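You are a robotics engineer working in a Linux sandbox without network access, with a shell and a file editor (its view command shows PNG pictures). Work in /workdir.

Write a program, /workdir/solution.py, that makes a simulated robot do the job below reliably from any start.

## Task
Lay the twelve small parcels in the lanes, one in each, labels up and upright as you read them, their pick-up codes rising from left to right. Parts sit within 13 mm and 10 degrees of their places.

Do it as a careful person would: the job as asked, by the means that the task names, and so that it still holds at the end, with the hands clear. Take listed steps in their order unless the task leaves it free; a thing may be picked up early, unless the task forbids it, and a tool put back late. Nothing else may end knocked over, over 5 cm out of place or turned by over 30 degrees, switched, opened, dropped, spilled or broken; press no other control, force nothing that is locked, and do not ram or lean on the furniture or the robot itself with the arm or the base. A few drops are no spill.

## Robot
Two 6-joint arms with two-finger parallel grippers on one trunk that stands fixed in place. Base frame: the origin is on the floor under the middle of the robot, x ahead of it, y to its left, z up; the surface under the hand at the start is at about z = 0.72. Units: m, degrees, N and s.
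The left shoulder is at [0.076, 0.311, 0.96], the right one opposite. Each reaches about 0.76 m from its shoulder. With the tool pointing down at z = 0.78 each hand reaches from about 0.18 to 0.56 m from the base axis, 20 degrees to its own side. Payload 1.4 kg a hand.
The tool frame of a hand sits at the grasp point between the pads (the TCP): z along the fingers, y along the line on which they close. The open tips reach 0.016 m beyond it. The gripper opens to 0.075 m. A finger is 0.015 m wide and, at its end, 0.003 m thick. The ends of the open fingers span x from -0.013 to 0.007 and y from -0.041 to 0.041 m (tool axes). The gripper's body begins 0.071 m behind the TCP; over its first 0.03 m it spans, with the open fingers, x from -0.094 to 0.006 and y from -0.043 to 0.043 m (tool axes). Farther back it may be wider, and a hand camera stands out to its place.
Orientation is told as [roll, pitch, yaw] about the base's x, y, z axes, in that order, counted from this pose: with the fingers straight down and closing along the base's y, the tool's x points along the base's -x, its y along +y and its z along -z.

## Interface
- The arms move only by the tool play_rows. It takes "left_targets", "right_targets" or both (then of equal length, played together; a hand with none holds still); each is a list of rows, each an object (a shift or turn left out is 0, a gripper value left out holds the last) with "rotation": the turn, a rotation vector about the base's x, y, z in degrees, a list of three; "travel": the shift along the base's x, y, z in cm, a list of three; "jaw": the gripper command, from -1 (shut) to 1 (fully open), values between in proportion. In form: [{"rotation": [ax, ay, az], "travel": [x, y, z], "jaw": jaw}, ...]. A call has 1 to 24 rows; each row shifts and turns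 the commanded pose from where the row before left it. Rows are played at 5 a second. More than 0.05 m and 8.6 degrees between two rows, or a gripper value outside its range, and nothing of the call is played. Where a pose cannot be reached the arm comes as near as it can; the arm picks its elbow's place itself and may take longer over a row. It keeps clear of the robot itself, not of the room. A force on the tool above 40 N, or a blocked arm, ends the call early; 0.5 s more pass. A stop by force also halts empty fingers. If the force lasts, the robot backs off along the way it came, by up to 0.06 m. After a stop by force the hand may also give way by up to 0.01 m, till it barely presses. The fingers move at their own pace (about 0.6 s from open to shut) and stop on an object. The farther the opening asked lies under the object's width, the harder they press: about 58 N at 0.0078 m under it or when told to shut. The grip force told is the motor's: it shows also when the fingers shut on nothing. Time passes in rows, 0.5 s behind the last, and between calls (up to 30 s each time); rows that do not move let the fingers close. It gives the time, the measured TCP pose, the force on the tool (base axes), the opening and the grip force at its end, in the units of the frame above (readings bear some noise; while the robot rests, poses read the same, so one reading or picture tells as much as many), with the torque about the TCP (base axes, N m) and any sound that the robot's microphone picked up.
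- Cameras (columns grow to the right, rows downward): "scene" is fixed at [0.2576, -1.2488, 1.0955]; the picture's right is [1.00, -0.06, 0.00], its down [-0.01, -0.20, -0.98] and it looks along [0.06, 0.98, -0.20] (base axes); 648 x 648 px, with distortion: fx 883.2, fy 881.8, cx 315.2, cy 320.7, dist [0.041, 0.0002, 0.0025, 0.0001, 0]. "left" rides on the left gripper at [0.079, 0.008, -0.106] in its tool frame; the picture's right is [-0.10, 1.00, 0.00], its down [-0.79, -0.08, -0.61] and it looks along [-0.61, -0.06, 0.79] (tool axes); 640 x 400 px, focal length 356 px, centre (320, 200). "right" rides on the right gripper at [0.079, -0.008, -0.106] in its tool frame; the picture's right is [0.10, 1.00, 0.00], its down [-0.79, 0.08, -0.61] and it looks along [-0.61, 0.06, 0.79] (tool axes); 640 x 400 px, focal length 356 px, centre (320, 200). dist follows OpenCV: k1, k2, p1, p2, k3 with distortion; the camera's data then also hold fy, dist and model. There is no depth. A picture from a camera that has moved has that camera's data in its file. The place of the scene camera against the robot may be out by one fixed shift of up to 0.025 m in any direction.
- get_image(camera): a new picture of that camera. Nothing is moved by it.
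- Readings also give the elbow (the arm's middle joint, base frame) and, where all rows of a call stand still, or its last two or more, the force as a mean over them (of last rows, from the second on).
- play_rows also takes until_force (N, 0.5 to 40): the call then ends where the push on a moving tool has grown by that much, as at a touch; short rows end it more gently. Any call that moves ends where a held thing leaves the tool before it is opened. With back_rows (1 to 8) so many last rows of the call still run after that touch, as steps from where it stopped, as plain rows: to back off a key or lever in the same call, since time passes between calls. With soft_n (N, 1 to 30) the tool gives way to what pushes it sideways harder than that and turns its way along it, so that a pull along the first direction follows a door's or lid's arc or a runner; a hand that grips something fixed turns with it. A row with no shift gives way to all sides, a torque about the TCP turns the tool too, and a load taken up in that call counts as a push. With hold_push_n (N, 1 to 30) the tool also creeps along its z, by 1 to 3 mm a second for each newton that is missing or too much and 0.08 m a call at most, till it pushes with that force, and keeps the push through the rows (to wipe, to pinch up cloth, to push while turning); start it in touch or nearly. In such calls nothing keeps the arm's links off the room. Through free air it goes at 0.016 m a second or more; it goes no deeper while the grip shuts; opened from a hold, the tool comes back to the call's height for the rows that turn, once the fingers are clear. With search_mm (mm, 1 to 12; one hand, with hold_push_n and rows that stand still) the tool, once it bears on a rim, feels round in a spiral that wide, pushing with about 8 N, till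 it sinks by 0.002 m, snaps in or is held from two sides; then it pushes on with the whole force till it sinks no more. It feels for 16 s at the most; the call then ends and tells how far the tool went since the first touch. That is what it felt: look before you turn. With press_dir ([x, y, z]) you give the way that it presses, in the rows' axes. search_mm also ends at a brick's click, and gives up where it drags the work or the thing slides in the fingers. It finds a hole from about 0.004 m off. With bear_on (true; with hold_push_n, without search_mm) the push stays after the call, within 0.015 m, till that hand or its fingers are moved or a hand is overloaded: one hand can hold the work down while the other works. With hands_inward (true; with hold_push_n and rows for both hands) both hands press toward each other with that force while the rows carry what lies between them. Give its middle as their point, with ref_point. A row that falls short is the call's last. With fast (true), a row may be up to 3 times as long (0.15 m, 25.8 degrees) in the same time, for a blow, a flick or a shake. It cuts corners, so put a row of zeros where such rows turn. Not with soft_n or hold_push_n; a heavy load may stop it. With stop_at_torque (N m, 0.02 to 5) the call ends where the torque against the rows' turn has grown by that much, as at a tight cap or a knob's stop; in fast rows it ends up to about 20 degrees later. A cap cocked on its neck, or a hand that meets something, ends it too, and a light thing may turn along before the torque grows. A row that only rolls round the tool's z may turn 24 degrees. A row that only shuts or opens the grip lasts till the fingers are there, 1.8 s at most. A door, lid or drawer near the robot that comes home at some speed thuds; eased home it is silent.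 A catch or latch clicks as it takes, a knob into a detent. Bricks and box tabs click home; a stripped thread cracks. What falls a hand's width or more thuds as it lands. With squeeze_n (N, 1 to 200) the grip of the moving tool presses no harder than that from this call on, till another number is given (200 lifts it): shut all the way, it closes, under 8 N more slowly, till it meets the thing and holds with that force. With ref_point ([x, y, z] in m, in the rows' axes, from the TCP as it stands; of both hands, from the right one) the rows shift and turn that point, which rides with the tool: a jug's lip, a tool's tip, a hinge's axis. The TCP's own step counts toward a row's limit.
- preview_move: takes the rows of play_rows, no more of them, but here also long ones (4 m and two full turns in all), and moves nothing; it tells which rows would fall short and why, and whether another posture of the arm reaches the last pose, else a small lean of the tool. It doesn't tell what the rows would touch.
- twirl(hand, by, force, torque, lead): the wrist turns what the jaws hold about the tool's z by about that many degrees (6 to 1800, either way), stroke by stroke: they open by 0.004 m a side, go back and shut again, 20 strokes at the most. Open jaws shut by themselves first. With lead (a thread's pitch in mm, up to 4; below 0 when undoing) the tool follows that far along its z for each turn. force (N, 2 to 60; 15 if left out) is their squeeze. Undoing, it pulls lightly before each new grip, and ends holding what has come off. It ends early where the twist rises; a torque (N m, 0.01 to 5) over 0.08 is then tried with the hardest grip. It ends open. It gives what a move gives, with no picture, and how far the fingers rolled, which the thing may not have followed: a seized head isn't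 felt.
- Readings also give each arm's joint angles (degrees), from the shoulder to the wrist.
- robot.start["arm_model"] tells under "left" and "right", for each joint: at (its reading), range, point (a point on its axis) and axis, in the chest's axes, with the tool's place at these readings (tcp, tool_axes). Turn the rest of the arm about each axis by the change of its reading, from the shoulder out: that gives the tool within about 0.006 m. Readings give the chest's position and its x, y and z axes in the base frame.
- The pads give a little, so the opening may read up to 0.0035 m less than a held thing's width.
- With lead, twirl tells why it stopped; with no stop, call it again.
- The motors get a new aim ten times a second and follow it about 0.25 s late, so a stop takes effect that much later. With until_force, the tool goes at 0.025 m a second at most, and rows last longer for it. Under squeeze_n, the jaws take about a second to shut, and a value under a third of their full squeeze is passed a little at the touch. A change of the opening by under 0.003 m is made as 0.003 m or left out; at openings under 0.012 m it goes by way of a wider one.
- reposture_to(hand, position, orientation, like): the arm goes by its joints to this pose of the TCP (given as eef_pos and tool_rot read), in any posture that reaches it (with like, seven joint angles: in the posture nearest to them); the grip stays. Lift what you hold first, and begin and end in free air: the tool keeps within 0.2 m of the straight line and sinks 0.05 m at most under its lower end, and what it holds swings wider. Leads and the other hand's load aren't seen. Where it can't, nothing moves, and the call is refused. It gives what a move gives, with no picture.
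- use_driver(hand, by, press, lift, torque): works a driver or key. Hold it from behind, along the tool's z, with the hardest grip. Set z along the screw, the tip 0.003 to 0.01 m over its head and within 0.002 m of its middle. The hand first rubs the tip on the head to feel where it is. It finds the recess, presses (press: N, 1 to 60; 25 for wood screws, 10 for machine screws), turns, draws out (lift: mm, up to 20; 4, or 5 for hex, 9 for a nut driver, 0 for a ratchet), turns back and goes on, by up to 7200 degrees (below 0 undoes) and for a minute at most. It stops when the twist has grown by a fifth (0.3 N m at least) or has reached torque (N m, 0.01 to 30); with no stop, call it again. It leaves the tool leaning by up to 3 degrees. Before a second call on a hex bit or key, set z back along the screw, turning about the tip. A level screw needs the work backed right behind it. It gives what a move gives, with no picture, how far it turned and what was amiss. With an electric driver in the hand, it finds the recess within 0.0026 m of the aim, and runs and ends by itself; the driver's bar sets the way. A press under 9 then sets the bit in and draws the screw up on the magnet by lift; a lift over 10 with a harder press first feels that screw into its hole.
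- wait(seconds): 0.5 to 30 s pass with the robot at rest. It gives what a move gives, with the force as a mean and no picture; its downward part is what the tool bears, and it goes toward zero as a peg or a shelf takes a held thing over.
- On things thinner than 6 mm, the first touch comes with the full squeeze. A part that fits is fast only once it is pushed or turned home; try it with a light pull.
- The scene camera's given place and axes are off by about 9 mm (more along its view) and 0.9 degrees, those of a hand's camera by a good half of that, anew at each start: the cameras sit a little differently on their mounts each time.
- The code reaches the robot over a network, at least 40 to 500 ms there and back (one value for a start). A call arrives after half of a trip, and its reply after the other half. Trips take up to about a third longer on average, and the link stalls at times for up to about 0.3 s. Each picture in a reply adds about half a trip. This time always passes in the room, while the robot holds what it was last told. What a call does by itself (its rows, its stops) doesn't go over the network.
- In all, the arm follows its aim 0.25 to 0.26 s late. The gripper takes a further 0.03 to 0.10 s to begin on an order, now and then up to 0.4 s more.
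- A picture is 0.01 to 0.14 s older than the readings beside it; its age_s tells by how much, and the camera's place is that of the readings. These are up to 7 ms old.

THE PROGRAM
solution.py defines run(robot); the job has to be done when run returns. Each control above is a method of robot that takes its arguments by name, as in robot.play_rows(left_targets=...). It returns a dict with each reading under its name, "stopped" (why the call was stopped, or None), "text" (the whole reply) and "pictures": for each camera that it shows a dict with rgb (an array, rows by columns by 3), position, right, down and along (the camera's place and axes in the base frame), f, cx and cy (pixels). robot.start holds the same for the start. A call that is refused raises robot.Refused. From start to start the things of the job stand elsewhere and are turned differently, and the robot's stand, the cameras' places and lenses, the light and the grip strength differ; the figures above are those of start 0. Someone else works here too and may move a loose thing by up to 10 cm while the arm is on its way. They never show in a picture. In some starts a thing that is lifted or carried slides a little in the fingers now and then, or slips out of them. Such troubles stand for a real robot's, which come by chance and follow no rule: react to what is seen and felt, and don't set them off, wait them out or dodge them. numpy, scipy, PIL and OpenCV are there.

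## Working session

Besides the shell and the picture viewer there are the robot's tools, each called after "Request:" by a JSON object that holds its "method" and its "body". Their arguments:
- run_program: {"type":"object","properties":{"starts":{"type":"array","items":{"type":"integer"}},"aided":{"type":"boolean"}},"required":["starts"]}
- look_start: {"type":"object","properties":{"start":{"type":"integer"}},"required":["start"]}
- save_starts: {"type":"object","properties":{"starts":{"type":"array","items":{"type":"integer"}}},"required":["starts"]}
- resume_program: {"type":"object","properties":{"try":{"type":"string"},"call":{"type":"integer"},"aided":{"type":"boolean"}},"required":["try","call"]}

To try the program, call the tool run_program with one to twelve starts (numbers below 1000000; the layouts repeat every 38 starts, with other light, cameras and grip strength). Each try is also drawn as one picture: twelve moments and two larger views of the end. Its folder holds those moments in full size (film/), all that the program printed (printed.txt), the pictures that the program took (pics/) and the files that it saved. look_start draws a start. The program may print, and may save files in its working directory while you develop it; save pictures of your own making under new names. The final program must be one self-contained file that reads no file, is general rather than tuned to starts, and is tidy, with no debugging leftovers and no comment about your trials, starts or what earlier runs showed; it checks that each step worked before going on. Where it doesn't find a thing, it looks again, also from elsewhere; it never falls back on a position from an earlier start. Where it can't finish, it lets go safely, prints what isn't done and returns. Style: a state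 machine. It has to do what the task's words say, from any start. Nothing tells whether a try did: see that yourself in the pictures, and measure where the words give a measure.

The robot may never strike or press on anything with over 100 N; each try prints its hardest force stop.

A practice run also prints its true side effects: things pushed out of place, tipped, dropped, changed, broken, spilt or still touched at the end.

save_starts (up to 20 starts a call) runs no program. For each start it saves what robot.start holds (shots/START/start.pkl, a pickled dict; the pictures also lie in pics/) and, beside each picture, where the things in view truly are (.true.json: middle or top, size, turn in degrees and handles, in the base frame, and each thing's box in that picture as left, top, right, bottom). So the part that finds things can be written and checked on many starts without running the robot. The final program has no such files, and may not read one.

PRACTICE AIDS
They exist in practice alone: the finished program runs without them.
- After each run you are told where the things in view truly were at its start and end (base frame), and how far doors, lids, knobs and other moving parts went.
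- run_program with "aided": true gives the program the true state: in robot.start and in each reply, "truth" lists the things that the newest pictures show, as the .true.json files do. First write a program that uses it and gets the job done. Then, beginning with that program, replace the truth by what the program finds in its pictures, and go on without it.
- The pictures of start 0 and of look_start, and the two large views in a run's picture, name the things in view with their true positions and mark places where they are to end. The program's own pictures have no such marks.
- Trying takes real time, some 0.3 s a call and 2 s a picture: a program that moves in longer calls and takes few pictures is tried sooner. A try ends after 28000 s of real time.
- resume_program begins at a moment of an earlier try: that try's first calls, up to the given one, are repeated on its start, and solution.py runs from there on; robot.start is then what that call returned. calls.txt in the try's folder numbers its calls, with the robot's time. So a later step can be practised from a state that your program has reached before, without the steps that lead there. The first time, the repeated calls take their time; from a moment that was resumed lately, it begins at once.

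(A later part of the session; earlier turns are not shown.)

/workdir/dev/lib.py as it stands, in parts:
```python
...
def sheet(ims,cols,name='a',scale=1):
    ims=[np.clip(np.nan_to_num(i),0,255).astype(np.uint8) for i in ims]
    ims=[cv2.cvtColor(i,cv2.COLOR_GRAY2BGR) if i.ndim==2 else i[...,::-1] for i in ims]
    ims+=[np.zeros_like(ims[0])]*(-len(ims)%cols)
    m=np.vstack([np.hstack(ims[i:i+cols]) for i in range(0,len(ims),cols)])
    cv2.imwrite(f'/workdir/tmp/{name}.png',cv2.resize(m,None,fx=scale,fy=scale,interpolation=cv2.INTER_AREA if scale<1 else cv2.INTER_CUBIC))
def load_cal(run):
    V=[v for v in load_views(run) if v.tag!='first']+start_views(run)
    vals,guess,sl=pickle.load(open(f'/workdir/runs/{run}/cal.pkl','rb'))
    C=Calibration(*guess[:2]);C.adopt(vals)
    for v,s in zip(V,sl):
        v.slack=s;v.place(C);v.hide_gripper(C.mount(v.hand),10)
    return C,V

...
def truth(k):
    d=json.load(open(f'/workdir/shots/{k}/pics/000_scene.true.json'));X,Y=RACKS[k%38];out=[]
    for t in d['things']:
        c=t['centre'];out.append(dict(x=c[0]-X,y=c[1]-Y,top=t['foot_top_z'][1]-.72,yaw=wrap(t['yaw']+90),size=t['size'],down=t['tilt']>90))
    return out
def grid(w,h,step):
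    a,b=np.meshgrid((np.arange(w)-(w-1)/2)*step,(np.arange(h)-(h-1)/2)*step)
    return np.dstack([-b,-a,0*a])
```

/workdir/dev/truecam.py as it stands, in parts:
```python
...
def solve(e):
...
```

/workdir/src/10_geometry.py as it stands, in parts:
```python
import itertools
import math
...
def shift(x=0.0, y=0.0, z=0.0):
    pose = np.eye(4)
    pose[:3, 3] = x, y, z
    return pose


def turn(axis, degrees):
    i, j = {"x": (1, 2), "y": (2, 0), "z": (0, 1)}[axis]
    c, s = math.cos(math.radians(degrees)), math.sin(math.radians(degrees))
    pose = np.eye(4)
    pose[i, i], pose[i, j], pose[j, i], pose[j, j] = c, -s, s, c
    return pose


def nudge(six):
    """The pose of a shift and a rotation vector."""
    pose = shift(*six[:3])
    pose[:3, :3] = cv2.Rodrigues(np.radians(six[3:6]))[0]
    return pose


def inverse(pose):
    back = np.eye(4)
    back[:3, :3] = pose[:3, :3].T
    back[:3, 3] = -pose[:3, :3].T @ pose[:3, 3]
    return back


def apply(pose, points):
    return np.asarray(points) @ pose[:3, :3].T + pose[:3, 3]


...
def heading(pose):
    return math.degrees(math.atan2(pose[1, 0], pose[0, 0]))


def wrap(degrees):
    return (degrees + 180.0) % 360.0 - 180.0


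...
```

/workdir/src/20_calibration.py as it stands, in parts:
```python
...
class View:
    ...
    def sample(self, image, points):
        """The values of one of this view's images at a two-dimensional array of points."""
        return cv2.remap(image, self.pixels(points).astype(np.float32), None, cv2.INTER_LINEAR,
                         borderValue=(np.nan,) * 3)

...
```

View /workdir/tmp/a.png

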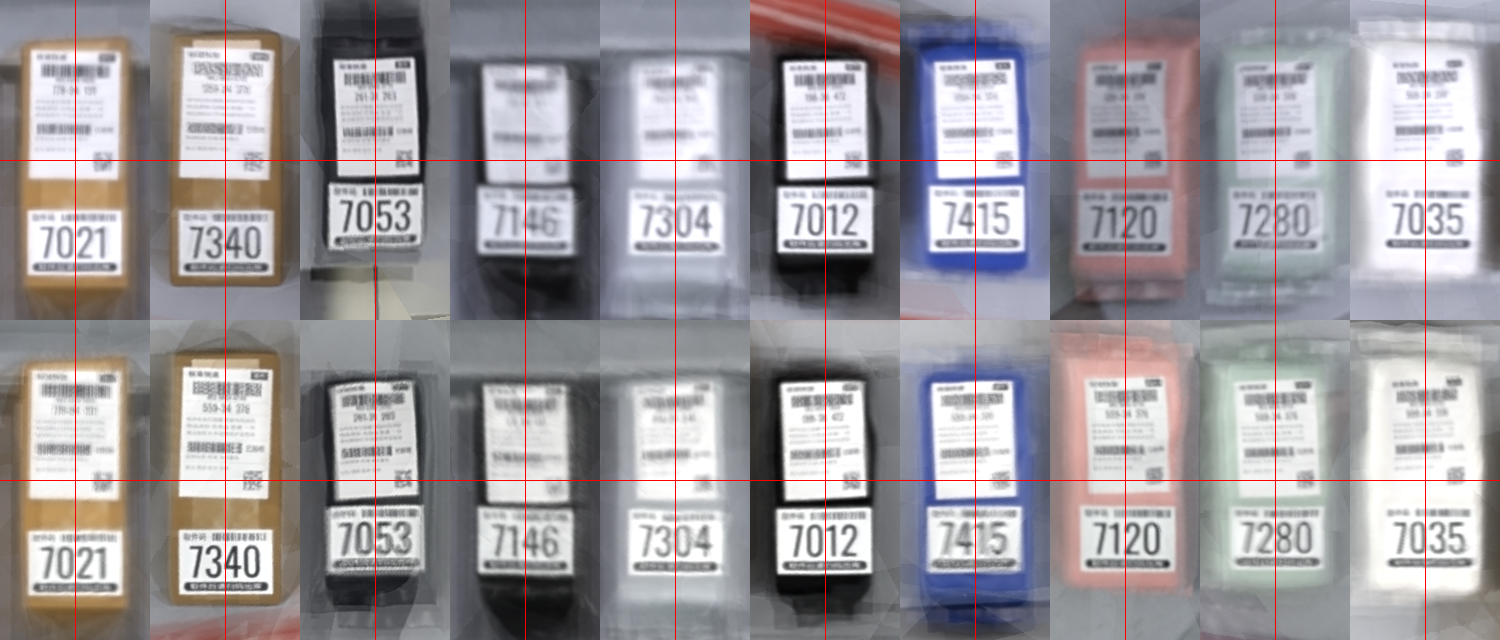

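```bash
cd /workdir; cat > dev/t_glyph.py <<'E'
import sys; sys.path.insert(0,'/workdir/dev')
from lib import *
import warnings;warnings.simplefilter('ignore')
CODES={(50,116,36):7021,(52,116,34):7340,(52,119,42):7053,(52,120,31):7146,(52,124,29):7304,(53,122,33):7012,(54,119,38):7415,(55,124,36):7120,(56,122,39):7280,(56,124,29):7035}
def nrm(a): return (a-np.nanmean(a))/np.nanstd(a)
def al(v,T,G,pose,step,it=15):
    for _ in range(it):
        I=v.sample(v.grey,apply(pose,G))
        if np.isnan(I).any(): return None,0
        I=nrm(cv2.GaussianBlur(I,(0,0),1.0));gr,gc=np.gradient((I+T)/2);gx,gy=-gr.ravel()/step,-gc.ravel()/step
        p=G.reshape(-1,3);d=p-apply(inverse(pose),v.eye);g=np.c_[gx,gy,-(gx*d[:,0]+gy*d[:,1])/d[:,2]]
        J=np.c_[g,np.radians(np.cross(p,g))];sp=np.r_[.003,.003,.001,.1,.1,3];J=J*sp
        pose=pose@nudge(-np.linalg.solve(J.T@J+np.eye(6)*30,J.T@(I-T).ravel())*sp)
    return pose,(I*T).mean()
step=.0004;G=grid(100,72,step);Gh=grid(240,180,.0002)
T0=np.ones(G.shape[:2],np.float32);x,y=G[...,0]*1e3,G[...,1]*1e3
T0[(x>10.3)&(x<13.3)&(abs(y)<18)]=.6;T0[(abs(x)<7.5)&(abs(y)<15.5)]=.65;T0[(x>-13.8)&(x<-9.8)&(abs(y)<18.5)]=.25
T0=nrm(cv2.GaussianBlur(T0,(0,0),2))
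obs={c:[] for c in CODES.values()}
for k in (28,26,35):
  C,V=load_cal(f'007_start{k}')
  for t in truth(k):
    if t['down']: continue
    c=CODES[tuple(round(s*1e3) for s in t['size'])]
    P=shift(t['x'],t['y'],t['top'])@turn('z',t['yaw'])@shift(x=-.0375 if c in(7021,7340) else -.0275)
    for v in V:
        I=v.sample(v.grey,apply(P,G))
        if not np.isnan(I).any(): obs[c].append([v,P,np.abs(np.diff(nrm(cv2.GaussianBlur(I,(0,0),.8)),axis=1)).mean()])
out={};ims=[]
for c,O in obs.items():
    O.sort(key=lambda o:-o[2]);O=O[:6]
    v,P,_=O[0];P,s=al(v,T0,G,P,step);T=nrm(cv2.GaussianBlur(v.sample(v.grey,apply(P,G)),(0,0),1.))
    R=[(o[0],*al(o[0],T,G,o[1],step,30)) for o in O];R=[r for r in R if r[2]>.88]
    H=np.mean([(v.sample(v.grey,apply(P,Gh))-v.sample(v.grey,apply(P,G)).mean())/v.sample(v.grey,apply(P,G)).std() for v,P,s in R],0)
    print(c,len(obs[c]),round(s,2),[round(r[2],2) for r in R]);out[c]=H;ims.append(H*60+170)
pickle.dump(out,open('tmp/labels.pkl','wb'));sheet(ims,4,scale=1.6)
E
python dev/t_glyph.py
```

```text
7021 20 0.65 [np.float32(1.0), np.float32(0.91), np.float32(0.9), np.float32(0.92), np.float32(0.92), np.float32(0.92)]
7340 14 0.6 [np.float32(1.0), np.float32(0.96), np.float32(0.94), np.float32(0.94), np.float32(0.94), np.float32(0.95)]
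7053 10 0.63 [np.float32(1.0), np.float32(0.92), np.float32(0.96), np.float32(0.91), np.float32(0.91)]
7146 16 0.61 [np.float32(1.0), np.float32(0.97), np.float32(0.92), np.float32(0.97), np.float32(0.94), np.float32(0.97)]
7304 25 0.61 [np.float32(1.0), np.float32(0.93), np.float32(0.95), np.float32(0.94), np.float32(0.9), np.float32(0.97)]
7012 21 0.58 [np.float32(1.0), np.float32(0.97), np.float32(0.98), np.float32(0.98), np.float32(0.96), np.float32(0.95)]
7415 27 0.59 [np.float32(1.0), np.float32(0.92), np.float32(0.97), np.float32(0.95), np.float32(0.97), np.float32(0.9)]
7120 6 0.61 [np.float32(1.0), np.float32(0.98), np.float32(0.95), np.float32(0.95), np.float32(0.89), np.float32(0.89)]
7280 12 0.61 [np.float32(1.0), np.float32(0.96), np.float32(0.97), np.float32(0.93), np.float32(0.96)]
7035 28 0.58 [np.float32(0.92), np.float32(0.88), np.float32(0.91)]
```

View /workdir/tmp/a.png

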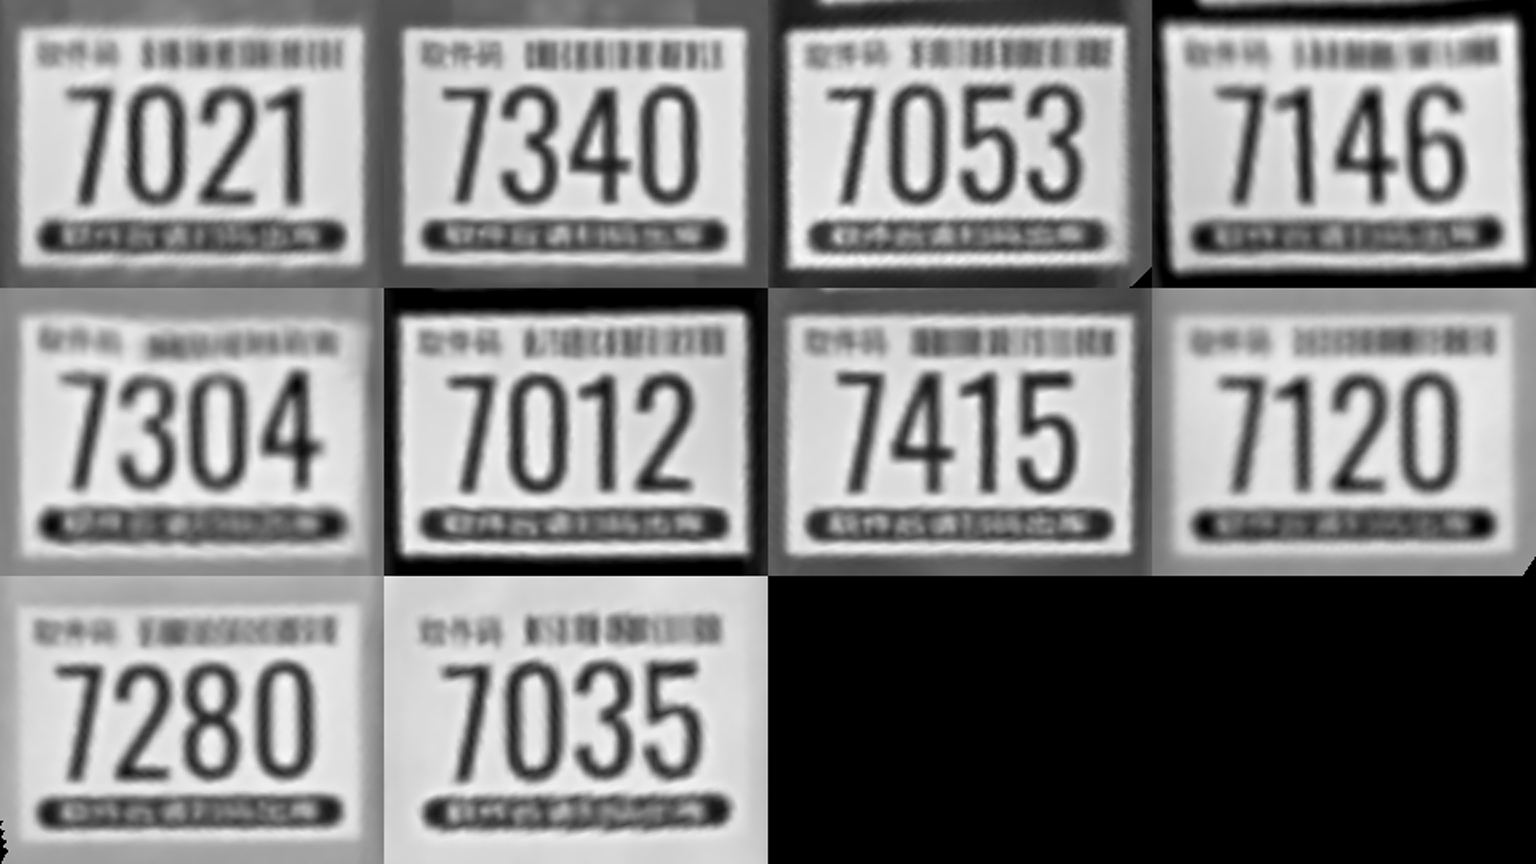

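```bash
cd /workdir; cat > src/30_labels.py <<'E'
# ----------------------------------------------------------------------------
# Code labels: a model of their print, and finding, reading and following them.
# A label's frame lies at its middle and is turned like its parcel's.
# ----------------------------------------------------------------------------

def arc(u, v, half_width, half_height, start, end):
    angles = np.radians(np.linspace(start, end, 16))
    return list(zip(u + half_width * np.cos(angles), v + half_height * np.sin(angles)))


# For each digit its width and its pen strokes, in millimetres from its middle.
DIGITS = [
    (9.0, [arc(0, 3.9, 2.7, 2.8, 0, 180) + arc(0, -3.7, 2.7, 2.8, 180, 360) + [(2.7, 3.9)]]),
    (6.5, [[(-2.0, 5.3), (1.2, 6.7), (1.2, -6.5)]]),
    (8.5, [arc(0, 3.9, 2.7, 2.8, 185, -30) + [(-2.6, -5.8), (-2.6, -6.5), (2.8, -6.5)]]),
    (8.5, [arc(0, 3.8, 2.6, 2.9, 175, -100), arc(0, -3.0, 2.7, 3.6, 100, -175)]),
    (8.7, [[(1.7, -6.5), (1.7, 6.7), (1.2, 6.7), (-3.1, -2.4), (3.4, -2.4)]]),
    (8.5, [[(2.4, 6.7), (-2.1, 6.7), (-2.4, 0.2)], arc(0, -2.4, 2.8, 4.2, 140, -170)]),
    (8.8, [arc(0.1, 4.0, 2.7, 2.7, 10, 180) + arc(0.1, -2.8, 2.7, 3.8, 180, 540)]),
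    (6.8, [[(-2.4, 6.7), (2.2, 6.7), (-0.9, -6.5)]]),
    (8.8, [arc(0, 3.7, 2.6, 3.0, 0, 360), arc(0, -3.0, 2.8, 3.6, 0, 360)]),
    (8.8, [arc(-0.1, -3.8, 2.7, 2.7, 190, 360) + arc(-0.1, 3.0, 2.7, 3.8, 0, 360)])]
CODE_LENGTH = 4
PEN = 1.55
FINE = 10           # drawing points to the millimetre
LABEL_SIZE = (42, 29)
PATCH_STEP = 0.0005


def plane_grid(columns, rows, step):
    """Points of the plane z = 0, laid out like a picture whose top is toward +x."""
    across, down = np.meshgrid(np.arange(columns) - (columns - 1) / 2, np.arange(rows) - (rows - 1) / 2)
    return np.dstack([-down, -across, 0 * down]) * step


def drawn(points):
    return np.round((np.array(points) * [1, -1] + np.array(LABEL_SIZE) / 2) * FINE).astype(np.int32)


def draw_digit(sheet, digit, u):
    for stroke in DIGITS[digit][1]:
        cv2.polylines(sheet, [drawn(np.add(stroke, [u, 0]))], False, 0.0, round(PEN * FINE))


def digit_places(digits):
    widths = np.array([width for width, _ in DIGITS])[digits]
    return widths.cumsum(axis=-1) - widths / 2 - widths.sum(axis=-1, keepdims=True) / 2


def standard(patch):
    return (patch - patch.mean()) / (patch.std() + 1e-6)


def reduced(sheet, step, blur):
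    size = tuple(round(side * 0.001 / step) for side in LABEL_SIZE)
    return cv2.resize(cv2.GaussianBlur(sheet, (0, 0), blur * FINE), size, interpolation=cv2.INTER_AREA)


@functools.cache
def label_print(code, step=PATCH_STEP):
    """The look of a label with these digits, or, for None, of any label."""
    sheet = np.ones((LABEL_SIZE[1] * FINE, LABEL_SIZE[0] * FINE), np.float32)
    cv2.rectangle(sheet, *drawn([(-19.2, 13.2), (-9.2, 10.0)]), 0.6, -1)
    cv2.rectangle(sheet, *drawn([(-6.5, 13.3), (18.9, 9.9)]), 0.45, -1)
    cv2.line(sheet, *drawn([(-17.2, -11.2), (17.2, -11.2)]), 0.0, round(4.1 * FINE))
    cv2.rectangle(sheet, *drawn([(-16.0, -10.1), (16.0, -12.3)]), 0.5, -1)
    if code is None:
        cv2.rectangle(sheet, *drawn([(-15.5, 7.5), (15.5, -7.3)]), 0.6, -1)
    else:
        for digit, u in zip(code, digit_places(list(code))):
            draw_digit(sheet, digit, u)
    return standard(reduced(sheet, step, 0.8))
E
sed -i 's/^import itertools/import functools\nimport itertools/' src/10_geometry.py
cat > dev/t_glyph2.py <<'E'
import sys; sys.path.insert(0,'/workdir/dev')
from lib import *
L=pickle.load(open('tmp/labels.pkl','rb'));ims=[];A=[];b=[]
for c,H in L.items():
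    H=np.nan_to_num(H).astype(np.float32);code=tuple(map(int,str(c)))
    T=label_print(code,.0002)
    W=np.array([[1,0,15],[0,1,19]],np.float32)
    cc,W=cv2.findTransformECC(T,cv2.GaussianBlur(H,(0,0),2.5),W,cv2.MOTION_AFFINE)
    I=cv2.warpAffine(H,W,T.shape[::-1],flags=cv2.WARP_INVERSE_MAP|cv2.INTER_LINEAR);I=standard(I)
    offs=[]
    for i,(d,u) in enumerate(zip(code,digit_places(list(code)))):
        best=[]
        for du in np.arange(-1.5,1.5,.1):
            s=np.ones((290,420),np.float32);draw_digit(s,d,u+du);g=1-reduced(s,.0002,.4);best.append((-(g*I).sum(),du))
        offs.append(max(best)[1])
        r=np.zeros(20);r[d]+=.5;r[10+d]=1
        for j,e in enumerate(code): r[e]+=(j<i)-.5
        A.append(r);b.append(offs[-1])
    print(c,round(cc,3),W[:,:2].round(3).ravel(),np.round(offs,1))
    ims.append(np.dstack([I,T*.9,I])*55+150)
A=np.array(A);s=np.linalg.solve(A.T@A+np.eye(20)*.05,A.T@b);print('dw',s[:10],'du',s[10:],'res',np.std(A@s-b))
ims.append(np.dstack([label_print((9,6,8,9),.0002)]*3)*55+150)
sheet(ims,4,scale=1.8)
E
python dev/t_glyph2.py
```

```text
7021 0.949 [1. 0. 0. 1.] [-0.3  0.   0.3 -0.1]
7340 0.953 [ 0.99  0.   -0.    0.99] [-0.2  0.  -0.3  0.1]
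7053 0.935 [ 0.99 -0.   -0.01  1.  ] [-0.3  0.   0.1  0.1]
7146 0.927 [ 1.02  0.03 -0.01  0.99] [-0.2 -0.6  0.   0.3]
7304 0.936 [ 1.    0.01 -0.    1.  ] [-0.2  0.   0.1 -0.1]
7012 0.927 [ 1.01  0.   -0.    1.  ] [-0.3 -0.1 -0.5  0.4]
7415 0.907 [ 1.    0.01 -0.    1.  ] [ 0.  -0.4 -0.6  0.4]
7120 0.938 [ 1.    0.01 -0.01  1.  ] [-0.2 -0.6  0.2  0.1]
7280 0.959 [ 1.    0.01 -0.01  0.99] [-0.2  0.1 -0.1  0.1]
7035 0.95 [ 1.01  0.02 -0.01  1.  ] [-0.1  0.1  0.   0. ]
dw [ 0.16  0.16  0.14  0.01  0.04  0.09  0.05 -0.02  0.01  0.  ] du [ 0.08 -0.45  0.24  0.04 -0.17  0.09  0.2  -0.04 -0.07  0.  ] res 0.08674739660367606
```

View /workdir/tmp/a.png

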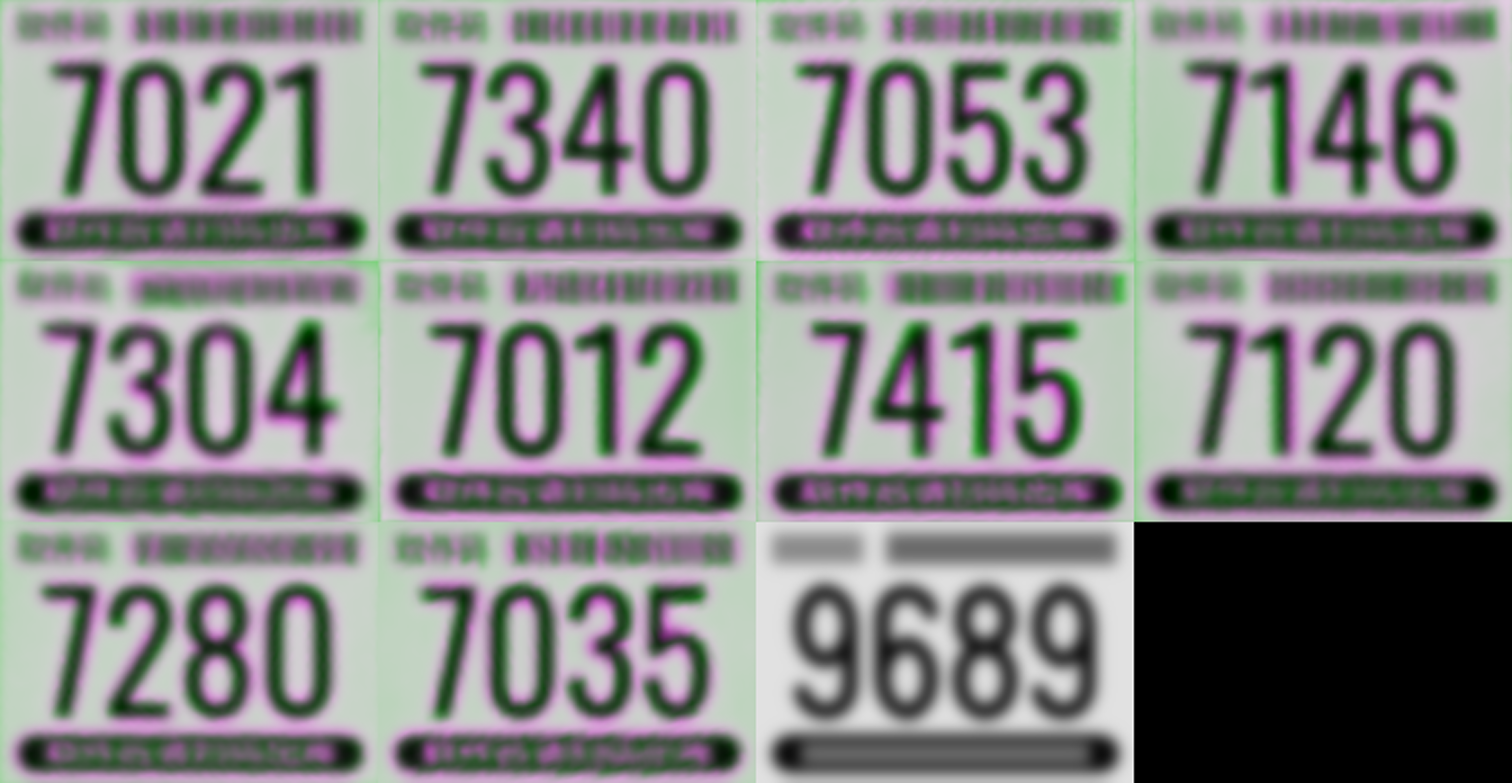

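```bash
cd /workdir; python - <<'E'
s=open('src/30_labels.py').read()
a=s.index("DIGITS = [");b=s.index("CODE_LENGTH")
s=s[:a]+'''DIGITS = [
    (9.15, [arc(0.1, 3.9, 2.7, 2.8, 0, 180) + arc(0.1, -3.7, 2.7, 2.8, 180, 360) + [(2.8, 3.9)]]),
    (6.65, [[(-2.1, 5.4), (0.8, 6.7), (0.8, -6.5)]]),
    (8.65, [arc(0.2, 3.9, 2.7, 2.8, 185, -30) + [(-2.4, -5.8), (-2.4, -6.5), (3.0, -6.5)]]),
    (8.50, [arc(0.0, 3.8, 2.6, 2.9, 175, -100), arc(0.0, -3.0, 2.7, 3.6, 100, -175)]),
    (8.75, [[(1.5, -6.5), (1.5, 6.7), (1.0, 6.7), (-3.2, -2.4), (3.2, -2.4)]]),
    (8.60, [[(2.5, 6.7), (-2.0, 6.7), (-2.3, 0.2)], arc(0.1, -2.4, 2.8, 4.2, 140, -170)]),
    (8.85, [arc(0.3, 4.0, 2.7, 2.7, 10, 180) + arc(0.3, -2.8, 2.7, 3.8, 180, 540)]),
    (6.80, [[(-2.4, 6.7), (2.2, 6.7), (-0.9, -6.5)]]),
    (8.80, [arc(0.0, 3.7, 2.6, 3.0, 0, 360), arc(0.0, -3.0, 2.8, 3.6, 0, 360)]),
    (8.85, [arc(-0.2, -3.8, 2.7, 2.7, 190, 360) + arc(-0.2, 3.0, 2.7, 3.8, 0, 360)])]
'''+s[b:]
s+='''

@functools.cache
def code_book():
    """All codes, and for each the ink of its digits at one point to the millimetre."""
    codes = np.array(list(itertools.product(range(10), repeat=CODE_LENGTH)))
    places = np.round(digit_places(codes) * 4).astype(int)
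    ink = np.zeros((len(codes), DIGIT_ROWS.stop - DIGIT_ROWS.start, LABEL_SIZE[0]), np.float32)
    for digit, place in set(zip(codes.ravel(), places.ravel())):
        sheet = np.ones((LABEL_SIZE[1] * FINE, LABEL_SIZE[0] * FINE), np.float32)
        draw_digit(sheet, digit, place / 4)
        ink[((codes == digit) & (places == place)).any(axis=1)] += reduced(sheet, 0.001, 0.8)[DIGIT_ROWS]
    ink = ink[:, :, 2:-2].reshape(len(codes), -1)
    ink -= ink.mean(axis=1, keepdims=True)
    return codes, ink / np.linalg.norm(ink, axis=1, keepdims=True)


LABEL_GRID = plane_grid(2 * LABEL_SIZE[0], 2 * LABEL_SIZE[1], PATCH_STEP)
LYING = np.array([0.005, 0.005, 0.008, 3.0, 3.0, 8.0])  # how far a lying label may be from a guess


def label_patch(view, pose):
    """The label's area as a view shows it, or None if it is not plainly in view."""
    eye = apply(inverse(pose), view.eye)
    if eye[2] < 3.5 * (eye @ eye):
        return None
    patch = view.sample(view.grey, apply(pose, LABEL_GRID))
    return None if np.isnan(patch).any() else standard(cv2.GaussianBlur(patch, (0, 0), 0.8))


def align_label(views, code, guess, spread=LYING, rounds=8):
    """Fits a label's pose to the views; returns it and each view's likeness, up to 1."""
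    model, points = label_print(code), LABEL_GRID.reshape(-1, 3)
    offset, likeness = np.zeros(6), np.zeros(len(views))
    for _ in range(rounds):
        pose = guess @ nudge(offset * spread)
        normal, gradient = np.eye(6), offset.copy()
        for index, view in enumerate(views):
            patch = label_patch(view, pose)
            likeness[index] = 0.0 if patch is None else (patch * model).mean()
            if likeness[index] <= 0:
                continue
            down, across = (slope.ravel() for slope in np.gradient(patch + model, 2 * PATCH_STEP))
            sight = points - apply(inverse(pose), view.eye)
            by_shift = np.c_[-down, -across, (down * sight[:, 0] + across * sight[:, 1]) / sight[:, 2]]
            slope = np.c_[by_shift, np.radians(np.cross(points, by_shift))] * spread
            weight = 0.02 * likeness[index] ** 2 / (1.05 - likeness[index])
            normal += weight * slope.T @ slope
            gradient += weight * slope.T @ (patch - model).ravel()
        offset -= np.linalg.solve(normal, gradient)
    return pose, likeness


def read_label(views, guess, spread=LYING):
    """Reads a label; returns its code, its pose and the views' likenesses."""
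    pose, _ = align_label(views, None, guess, spread, rounds=6)
    readings = {}
    for _ in range(2):
        patches = [patch for view in views if (patch := label_patch(view, pose)) is not None]
        if not patches:
            break
        digits = cv2.resize(np.mean(patches, axis=0), LABEL_SIZE, interpolation=cv2.INTER_AREA)
        codes, ink = code_book()
        for code in map(tuple, codes[np.argsort(-ink @ digits[DIGIT_ROWS, 2:-2].ravel())[:2]].tolist()):
            if code not in readings:
                readings[code] = code, *align_label(views, code, pose, spread, rounds=6)
        best = max(readings.values(), key=lambda reading: (reading[2] ** 4).sum())
        pose = best[1]
    return best if readings else (None, pose, np.zeros(len(views)))


def turned_matches(plan, model, least, apart_by):
    """Peaks of the likeness of a plan view with a model at any turn: (row, column, turn) each."""
    size = int(math.hypot(*model.shape)) | 1
    padded = np.zeros((size, size, 2), np.float32)
    top, left = (size - model.shape[0]) // 2, (size - model.shape[1]) // 2
    padded[top:top + model.shape[0], left:left + model.shape[1]] = np.dstack([model, 1 + 0 * model])
    known = np.nan_to_num(plan, nan=np.nanmedian(plan))
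    angles, scores = np.arange(0, 360, 10), []
    for angle in angles:
        spin = cv2.getRotationMatrix2D((size // 2, size // 2), float(angle), 1)
        pattern, area = cv2.split(cv2.warpAffine(padded, spin, (size, size)))
        if angle < 180:
            mean, square = (cv2.filter2D(image, -1, area / area.sum()) for image in (known, known ** 2))
            contrast = np.sqrt(np.maximum(square - mean ** 2, 0) + (0.05 * mean) ** 2 + 1e-3)
            scores.append([cv2.filter2D(known, -1, turned / area.sum()) / contrast
                           for turned in (pattern, pattern[::-1, ::-1])])
    scores = np.concatenate(np.swapaxes(scores, 0, 1))
    best = np.where(np.isnan(plan), 0, scores.max(axis=0))
    peaks = np.argwhere((best == cv2.dilate(best, np.ones((apart_by, apart_by)))) & (best > least))
    return [(row, column, angles[scores[:, row, column].argmax()]) for row, column in peaks]


LABEL_LEVEL = 0.041
SEARCH_STEP = 0.0014
SEARCH_GRID = plane_grid(800, 310, SEARCH_STEP) + [-0.088, 0, LABEL_LEVEL]


def spot_labels(view):
    """The labels that face up in one view: (code, pose, likeness) each."""
    plan = view.sample(cv2.GaussianBlur(view.grey, (0, 0), 0.7), SEARCH_GRID)
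    sight = view.eye - SEARCH_GRID
    plan[sight[..., 2] < 3.2 * (sight ** 2).sum(axis=2)] = np.nan
    rows, columns = np.nonzero(~np.isnan(plan))
    if len(rows) < 2000:
        return []
    window = np.s_[rows.min():rows.max(), columns.min():columns.max()]
    found = []
    for row, column, angle in turned_matches(plan[window], label_print(None, SEARCH_STEP), 0.42, 15):
        guess = shift(*SEARCH_GRID[window][row, column]) @ turn("z", angle)
        code, pose, likeness = read_label([view], guess)
        if likeness[0] > 0.5:
            found.append((code, pose, likeness[0]))
    return found
'''
s=s.replace("PATCH_STEP = 0.0005\n","DIGIT_ROWS = slice(6, 23)\nPATCH_STEP = 0.0005\n")
s=s.replace("""    angles, scores = np.arange(0, 360, 10), []
    for angle in angles:""","""    angles, scores = np.arange(0, 360, 10), []
    for angle in angles[angles < 180]:""").replace("""        if angle < 180:
            mean, square = (cv2.filter2D(image, -1, area / area.sum()) for image in (known, known ** 2))
            contrast = np.sqrt(np.maximum(square - mean ** 2, 0) + (0.05 * mean) ** 2 + 1e-3)
            scores.append([cv2.filter2D(known, -1, turned / area.sum()) / contrast
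                           for turned in (pattern, pattern[::-1, ::-1])])
""","""        mean, square = (cv2.filter2D(image, -1, area / area.sum()) for image in (known, known ** 2))
        contrast = np.sqrt(np.maximum(square - mean ** 2, 0) + (0.05 * mean) ** 2 + 1e-3)
        pattern -= area * pattern.sum() / area.sum()
        scores.append([cv2.filter2D(known, -1, turned / area.sum()) / contrast
                       for turned in (pattern, pattern[::-1, ::-1])])
""")
open('src/30_labels.py','w').write(s)
E
cat > dev/t_spot.py <<'E'
import sys; sys.path.insert(0,'/workdir/dev')
from lib import *
from collections import defaultdict
GOOD={7012,7021,7035,7053,7120,7146,7280,7304,7340,7415}
t=time.time();code_book();print('book',time.time()-t)
for k in map(int,sys.argv[1:]):
    C,V=load_cal(f'007_start{k}');D=defaultdict(list);t=time.time()
    for i,v in enumerate(V):
        for c,P,s in spot_labels(v): D[int(''.join(map(str,c)))].append((round(float(s),2),i,P))
    print('start',k,'t',round(time.time()-t,1))
    for c in sorted(GOOD): print('  ',c,sorted([d[0] for d in D[c]])[::-1])
    print('   bad',sorted([(d[0],c,d[1]) for c in D if c not in GOOD for d in D[c]])[::-1][:12],sum(len(D[c]) for c in D if c not in GOOD))
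E
python dev/t_spot.py 0 15 28
```

```text
book 1.0298337936401367
start 0 t 3.2
   7012 []
   7021 []
   7035 []
   7053 []
   7120 []
   7146 []
   7280 []
   7304 []
   7340 []
   7415 [0.89]
   bad [(0.55, 2228, 5), (0.53, 7727, 18), (0.52, 1188, 5), (0.51, 7227, 19), (0.51, 1915, 9), (0.5, 3777, 15), (0.5, 2229, 5), (0.5, 1933, 17), (0.5, 1198, 3), (0.5, 1121, 17)] 10
start 15 t 3.6
   7012 []
   7021 []
   7035 []
   7053 []
   7120 []
   7146 []
   7280 []
   7304 []
   7340 []
   7415 []
   bad [(0.54, 2238, 5), (0.54, 1138, 15), (0.53, 1929, 17), (0.52, 1176, 19), (0.51, 3811, 21), (0.5, 8221, 16), (0.5, 1178, 18)] 7
start 28 t 2.4
   7012 []
   7021 []
   7035 []
   7053 []
   7120 []
   7146 []
   7280 []
   7304 []
   7340 []
   7415 []
   bad [(0.55, 1387, 21), (0.5, 1444, 5)] 2
```

```bash
cd /workdir; cat > dev/t_dbg.py <<'E'
import sys; sys.path.insert(0,'/workdir/dev')
from lib import *
C,V=load_cal('007_start28');v=V[1]
plan = v.sample(cv2.GaussianBlur(v.grey, (0, 0), 0.7), SEARCH_GRID)
sight = v.eye - SEARCH_GRID
plan[sight[..., 2] < 3.2 * (sight ** 2).sum(axis=2)] = np.nan
print(v.eye,np.isnan(plan).mean())
M=turned_matches(plan,label_print(None,SEARCH_STEP),.3,15);print(M)
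im=np.dstack([np.nan_to_num(plan)]*3).copy()
for r,c,a in M: cv2.circle(im,(int(c),int(r)),3,(255,0,0),-1)
sheet([im],1,scale=1.5)
E
python dev/t_dbg.py
```

```text
[-0.28 -0.23  0.39] 1.0
[]/workdir/src/30_labels.py:151: RuntimeWarning: All-NaN slice encountered
  known = np.nan_to_num(plan, nan=np.nanmedian(plan))
```

View /workdir/tmp/a.png

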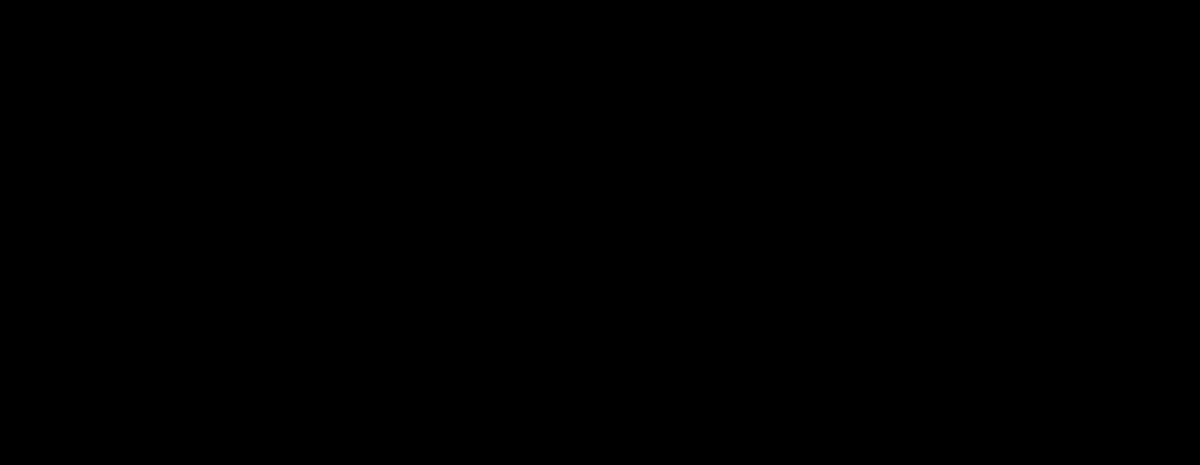

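```bash
cd /workdir; sed -i 's/eye\[2\] < 3.5 \* (eye @ eye)/eye[2] < LEAST_DETAIL * (eye @ eye)/; s/< 3.2 \* (sight/< LEAST_DETAIL * (sight/; s/^LYING = /LEAST_DETAIL = 1.7  # cosine of the slant over the distance, below which print is too coarse\nLYING = /' src/30_labels.py;  python dev/t_spot.py 0 15 28
```

```text
book 1.0366995334625244
start 0 t 28.9
   7012 []
   7021 [0.95, 0.92]
   7035 [0.94, 0.93, 0.91, 0.91]
   7053 []
   7120 [0.93, 0.93, 0.93, 0.92]
   7146 [0.92, 0.92]
   7280 [0.93, 0.93, 0.92, 0.92]
   7304 [0.92, 0.92, 0.91, 0.9]
   7340 []
   7415 [0.93, 0.92, 0.91, 0.89, 0.88]
   bad [(0.83, 7780, 10), (0.57, 2271, 1), (0.57, 1871, 3), (0.57, 1139, 4), (0.56, 4775, 3), (0.55, 7771, 4), (0.55, 3992, 1), (0.55, 2228, 5), (0.55, 1227, 0), (0.55, 1128, 15), (0.54, 7777, 15), (0.54, 7777, 2)] 90
start 15 t 29.0
   7012 []
   7021 [0.93, 0.92, 0.92]
   7035 [0.95, 0.95, 0.94, 0.93, 0.91]
   7053 []
   7120 [0.96, 0.91]
   7146 [0.94, 0.92]
   7280 [0.96, 0.96, 0.94]
   7304 [0.93, 0.91, 0.89]
   7340 [0.93, 0.92]
   7415 [0.94]
   bad [(0.89, 1280, 0), (0.59, 1712, 0), (0.58, 1774, 6), (0.57, 4171, 0), (0.56, 9921, 19), (0.56, 2228, 8), (0.56, 1777, 14), (0.56, 1388, 11), (0.56, 1121, 22), (0.55, 8021, 11), (0.55, 4444, 6), (0.55, 1313, 22)] 87
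start 28 t 32.3
   7012 []
   7021 [0.94, 0.94, 0.93, 0.92]
   7035 [0.93, 0.92, 0.92, 0.92, 0.92, 0.92]
   7053 []
   7120 [0.91, 0.89]
   7146 [0.94, 0.9, 0.77]
   7280 [0.96, 0.94, 0.94]
   7304 [0.92, 0.92, 0.91]
   7340 [0.95, 0.95, 0.95, 0.95, 0.9]
   7415 [0.95]
   bad [(0.59, 1777, 2), (0.58, 7771, 14), (0.58, 1757, 6), (0.58, 1727, 6), (0.57, 4111, 6), (0.57, 1777, 10), (0.57, 1228, 21), (0.56, 4291, 14), (0.55, 8677, 23), (0.55, 2187, 13), (0.55, 1387, 21), (0.55, 1319, 9)] 118
```

```bash
cd /workdir; cat > dev/t_dbg.py <<'E'
import sys; sys.path.insert(0,'/workdir/dev')
from lib import *
CODES={(50,116,36):7021,(52,116,34):7340,(52,119,42):7053,(52,120,31):7146,(52,124,29):7304,(53,122,33):7012,(54,119,38):7415,(55,124,36):7120,(56,122,39):7280,(56,124,29):7035}
from collections import defaultdict
mods={'full':label_print(None,SEARCH_STEP),'crop':label_print(None,SEARCH_STEP)[1:-1,1:-1],'crop2':label_print(None,SEARCH_STEP)[1:-1,2:-2]}
for name,blur in [(n,b) for n in mods for b in (0,.8)]:
 R=defaultdict(list);nf=0;t0=time.time()
 for k in (28,26):
  C,V=load_cal(f'007_start{k}');T={}
  for t in truth(k):
    if t['down']: continue
    c=CODES[tuple(round(s*1e3) for s in t['size'])]
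    T[c]=shift(t['x'],t['y'],t['top'])@turn('z',t['yaw'])@shift(x=-.0375 if c in(7021,7340) else -.0275)
  for v in V:
    plan = v.sample(cv2.GaussianBlur(v.grey, (0, 0), 0.7), SEARCH_GRID)
    if blur: plan=cv2.GaussianBlur(plan,(0,0),blur)
    sight = v.eye - SEARCH_GRID
    plan[sight[..., 2] < LEAST_DETAIL * (sight ** 2).sum(axis=2)] = np.nan
    if (~np.isnan(plan)).sum()<100: continue
    M=turned_matches(plan,standard(mods[name]),.42,9);nf+=len(M)
    for c,P in T.items():
        if label_patch(v,P) is None: continue
        q=v.eye+(P[:3,3]-v.eye)*(LABEL_LEVEL-v.eye[2])/(P[2,3]-v.eye[2])
        R[c].append(int(any(np.linalg.norm(SEARCH_GRID[r,cc]-q)<.006 and abs(wrap(a-heading(P)))<15 for r,cc,a in M)))
 print(name,blur,nf,round(time.time()-t0),{c:f'{sum(r)}/{len(r)}' for c,r in sorted(R.items())})
E
python dev/t_dbg.py
```

```text
full 0 4200 37 {7012: '4/11', 7021: '6/8', 7035: '11/11', 7053: '3/5', 7120: '4/4', 7146: '7/8', 7280: '6/6', 7304: '4/5', 7340: '7/8', 7415: '14/15'}
full 0.8 3856 41 {7012: '3/11', 7021: '6/8', 7035: '11/11', 7053: '3/5', 7120: '4/4', 7146: '6/8', 7280: '6/6', 7304: '4/5', 7340: '8/8', 7415: '13/15'}
crop 0 5655 42 {7012: '7/11', 7021: '6/8', 7035: '11/11', 7053: '4/5', 7120: '4/4', 7146: '7/8', 7280: '6/6', 7304: '4/5', 7340: '8/8', 7415: '14/15'}
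crop 0.8 5179 41 {7012: '10/11', 7021: '6/8', 7035: '11/11', 7053: '4/5', 7120: '4/4', 7146: '7/8', 7280: '6/6', 7304: '4/5', 7340: '8/8', 7415: '14/15'}
crop2 0 5326 43 {7012: '6/11', 7021: '6/8', 7035: '11/11', 7053: '4/5', 7120: '4/4', 7146: '7/8', 7280: '6/6', 7304: '4/5', 7340: '8/8', 7415: '12/15'}
crop2 0.8 4832 43 {7012: '10/11', 7021: '6/8', 7035: '11/11', 7053: '4/5', 7120: '4/4', 7146: '7/8', 7280: '6/6', 7304: '4/5', 7340: '8/8', 7415: '14/15'}
```

```bash
cd /workdir; cat > dev/t_dbg.py <<'E'
import sys; sys.path.insert(0,'/workdir/dev')
from lib import *
CODES={(50,116,36):7021,(52,116,34):7340,(52,119,42):7053,(52,120,31):7146,(52,124,29):7304,(53,122,33):7012,(54,119,38):7415,(55,124,36):7120,(56,122,39):7280,(56,124,29):7035}
def box(angle,x0,x1,half,size=35):
    g=apply(turn('z',-angle),plane_grid(size,size,SEARCH_STEP))/SEARCH_STEP;s=SEARCH_STEP*1e3
    k=np.clip(np.minimum(g[...,0]-x0/s,x1/s-g[...,0])+.5,0,1)*np.clip(half/s-abs(g[...,1])+.5,0,1)
    return (k/k.sum()).astype(np.float32)
def score(plan):
    known=np.nan_to_num(plan,nan=0)
    paper=cv2.morphologyEx(known,cv2.MORPH_CLOSE,cv2.getStructuringElement(cv2.MORPH_ELLIPSE,(7,7)))
    ink=(paper-known)/(paper+.5*np.nanmedian(plan));ink[np.isnan(plan)]=0
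    down,across=np.gradient(ink);S=[];A=np.arange(0,360,12)
    for a in A:
        c,s=np.cos(np.radians(a)),np.sin(np.radians(a))
        e=abs(c*across-s*down)-.5*abs(c*down+s*across)
        strokes=cv2.filter2D(e,-1,box(a,-6,6,15))
        bar=cv2.filter2D(ink,-1,box(a,-13,-9.4,18)-.5*box(a,-9,-7.5,18)-.5*box(a,-15.5,-14,18))
        S.append(np.sqrt(np.maximum(strokes,0)*np.maximum(bar,0)))
    S=np.array(S);best=S.max(0)
    pk=np.argwhere((best==cv2.dilate(best,np.ones((15,15))))&(best>.01))
    return [(r,c,A[S[:,r,c].argmax()],best[r,c]) for r,c in pk],best,ink
pos=[];neg=[];ims=[];t0=time.time()
for k in (28,26,35):
  C,V=load_cal(f'007_start{k}');T={}
  for t in truth(k):
    if t['down']: continue
    c=CODES[tuple(round(s*1e3) for s in t['size'])]
    T[c]=shift(t['x'],t['y'],t['top'])@turn('z',t['yaw'])@shift(x=-.0375 if c in(7021,7340) else -.0275)
  for i,v in enumerate(V):
    plan = v.sample(cv2.GaussianBlur(v.grey, (0, 0), 0.6), SEARCH_GRID)
    sight = v.eye - SEARCH_GRID
    plan[sight[..., 2] < LEAST_DETAIL * (sight ** 2).sum(axis=2)] = np.nan
    if (~np.isnan(plan)).sum()<100: continue
    M,best,ink=score(plan);used=set()
    if k==28 and i in(1,4,8): ims+=[ink*400,best*2500]
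    for c,P in T.items():
        q=v.eye+(P[:3,3]-v.eye)*(LABEL_LEVEL-v.eye[2])/(P[2,3]-v.eye[2])
        m=[j for j,(r,cc,a,s) in enumerate(M) if np.linalg.norm(SEARCH_GRID[r,cc]-q)<.008 and abs(wrap(a-heading(P)))<15];used|=set(m)
        if label_patch(v,P) is not None: pos.append((round(float(M[m[0]][3]),3) if m else 0,c,k,i))
    neg+=[m[3] for j,m in enumerate(M) if j not in used]
print(time.time()-t0,len(pos),sorted(pos)[:24]);print(np.percentile([p[0] for p in pos],[10,25,50,90])*100);neg=np.array(neg);print([(t,int((neg>t).sum())) for t in (.02,.03,.04,.05,.06,.08)])
sheet(ims,2)
E
python dev/t_dbg.py
```

```text
52.088839530944824 124 [(0, 7012, 26, 13), (0, 7012, 26, 14), (0, 7012, 26, 22), (0, 7012, 26, 23), (0, 7012, 28, 1), (0, 7012, 28, 3), (0, 7012, 28, 14), (0, 7012, 28, 17), (0, 7012, 28, 21), (0, 7012, 28, 23), (0, 7012, 35, 1), (0, 7012, 35, 13), (0, 7012, 35, 14), (0, 7021, 28, 3), (0, 7053, 28, 19), (0, 7053, 35, 9), (0, 7053, 35, 19), (0, 7146, 26, 8), (0, 7146, 28, 0), (0, 7146, 28, 18), (0, 7415, 26, 5), (0, 7415, 28, 1), (0, 7415, 28, 10), (0, 7415, 28, 16)]
[ 0.    9.15 12.25 16.78]
[(0.02, 1399), (0.03, 1028), (0.04, 751), (0.05, 591), (0.06, 472), (0.08, 251)]
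```

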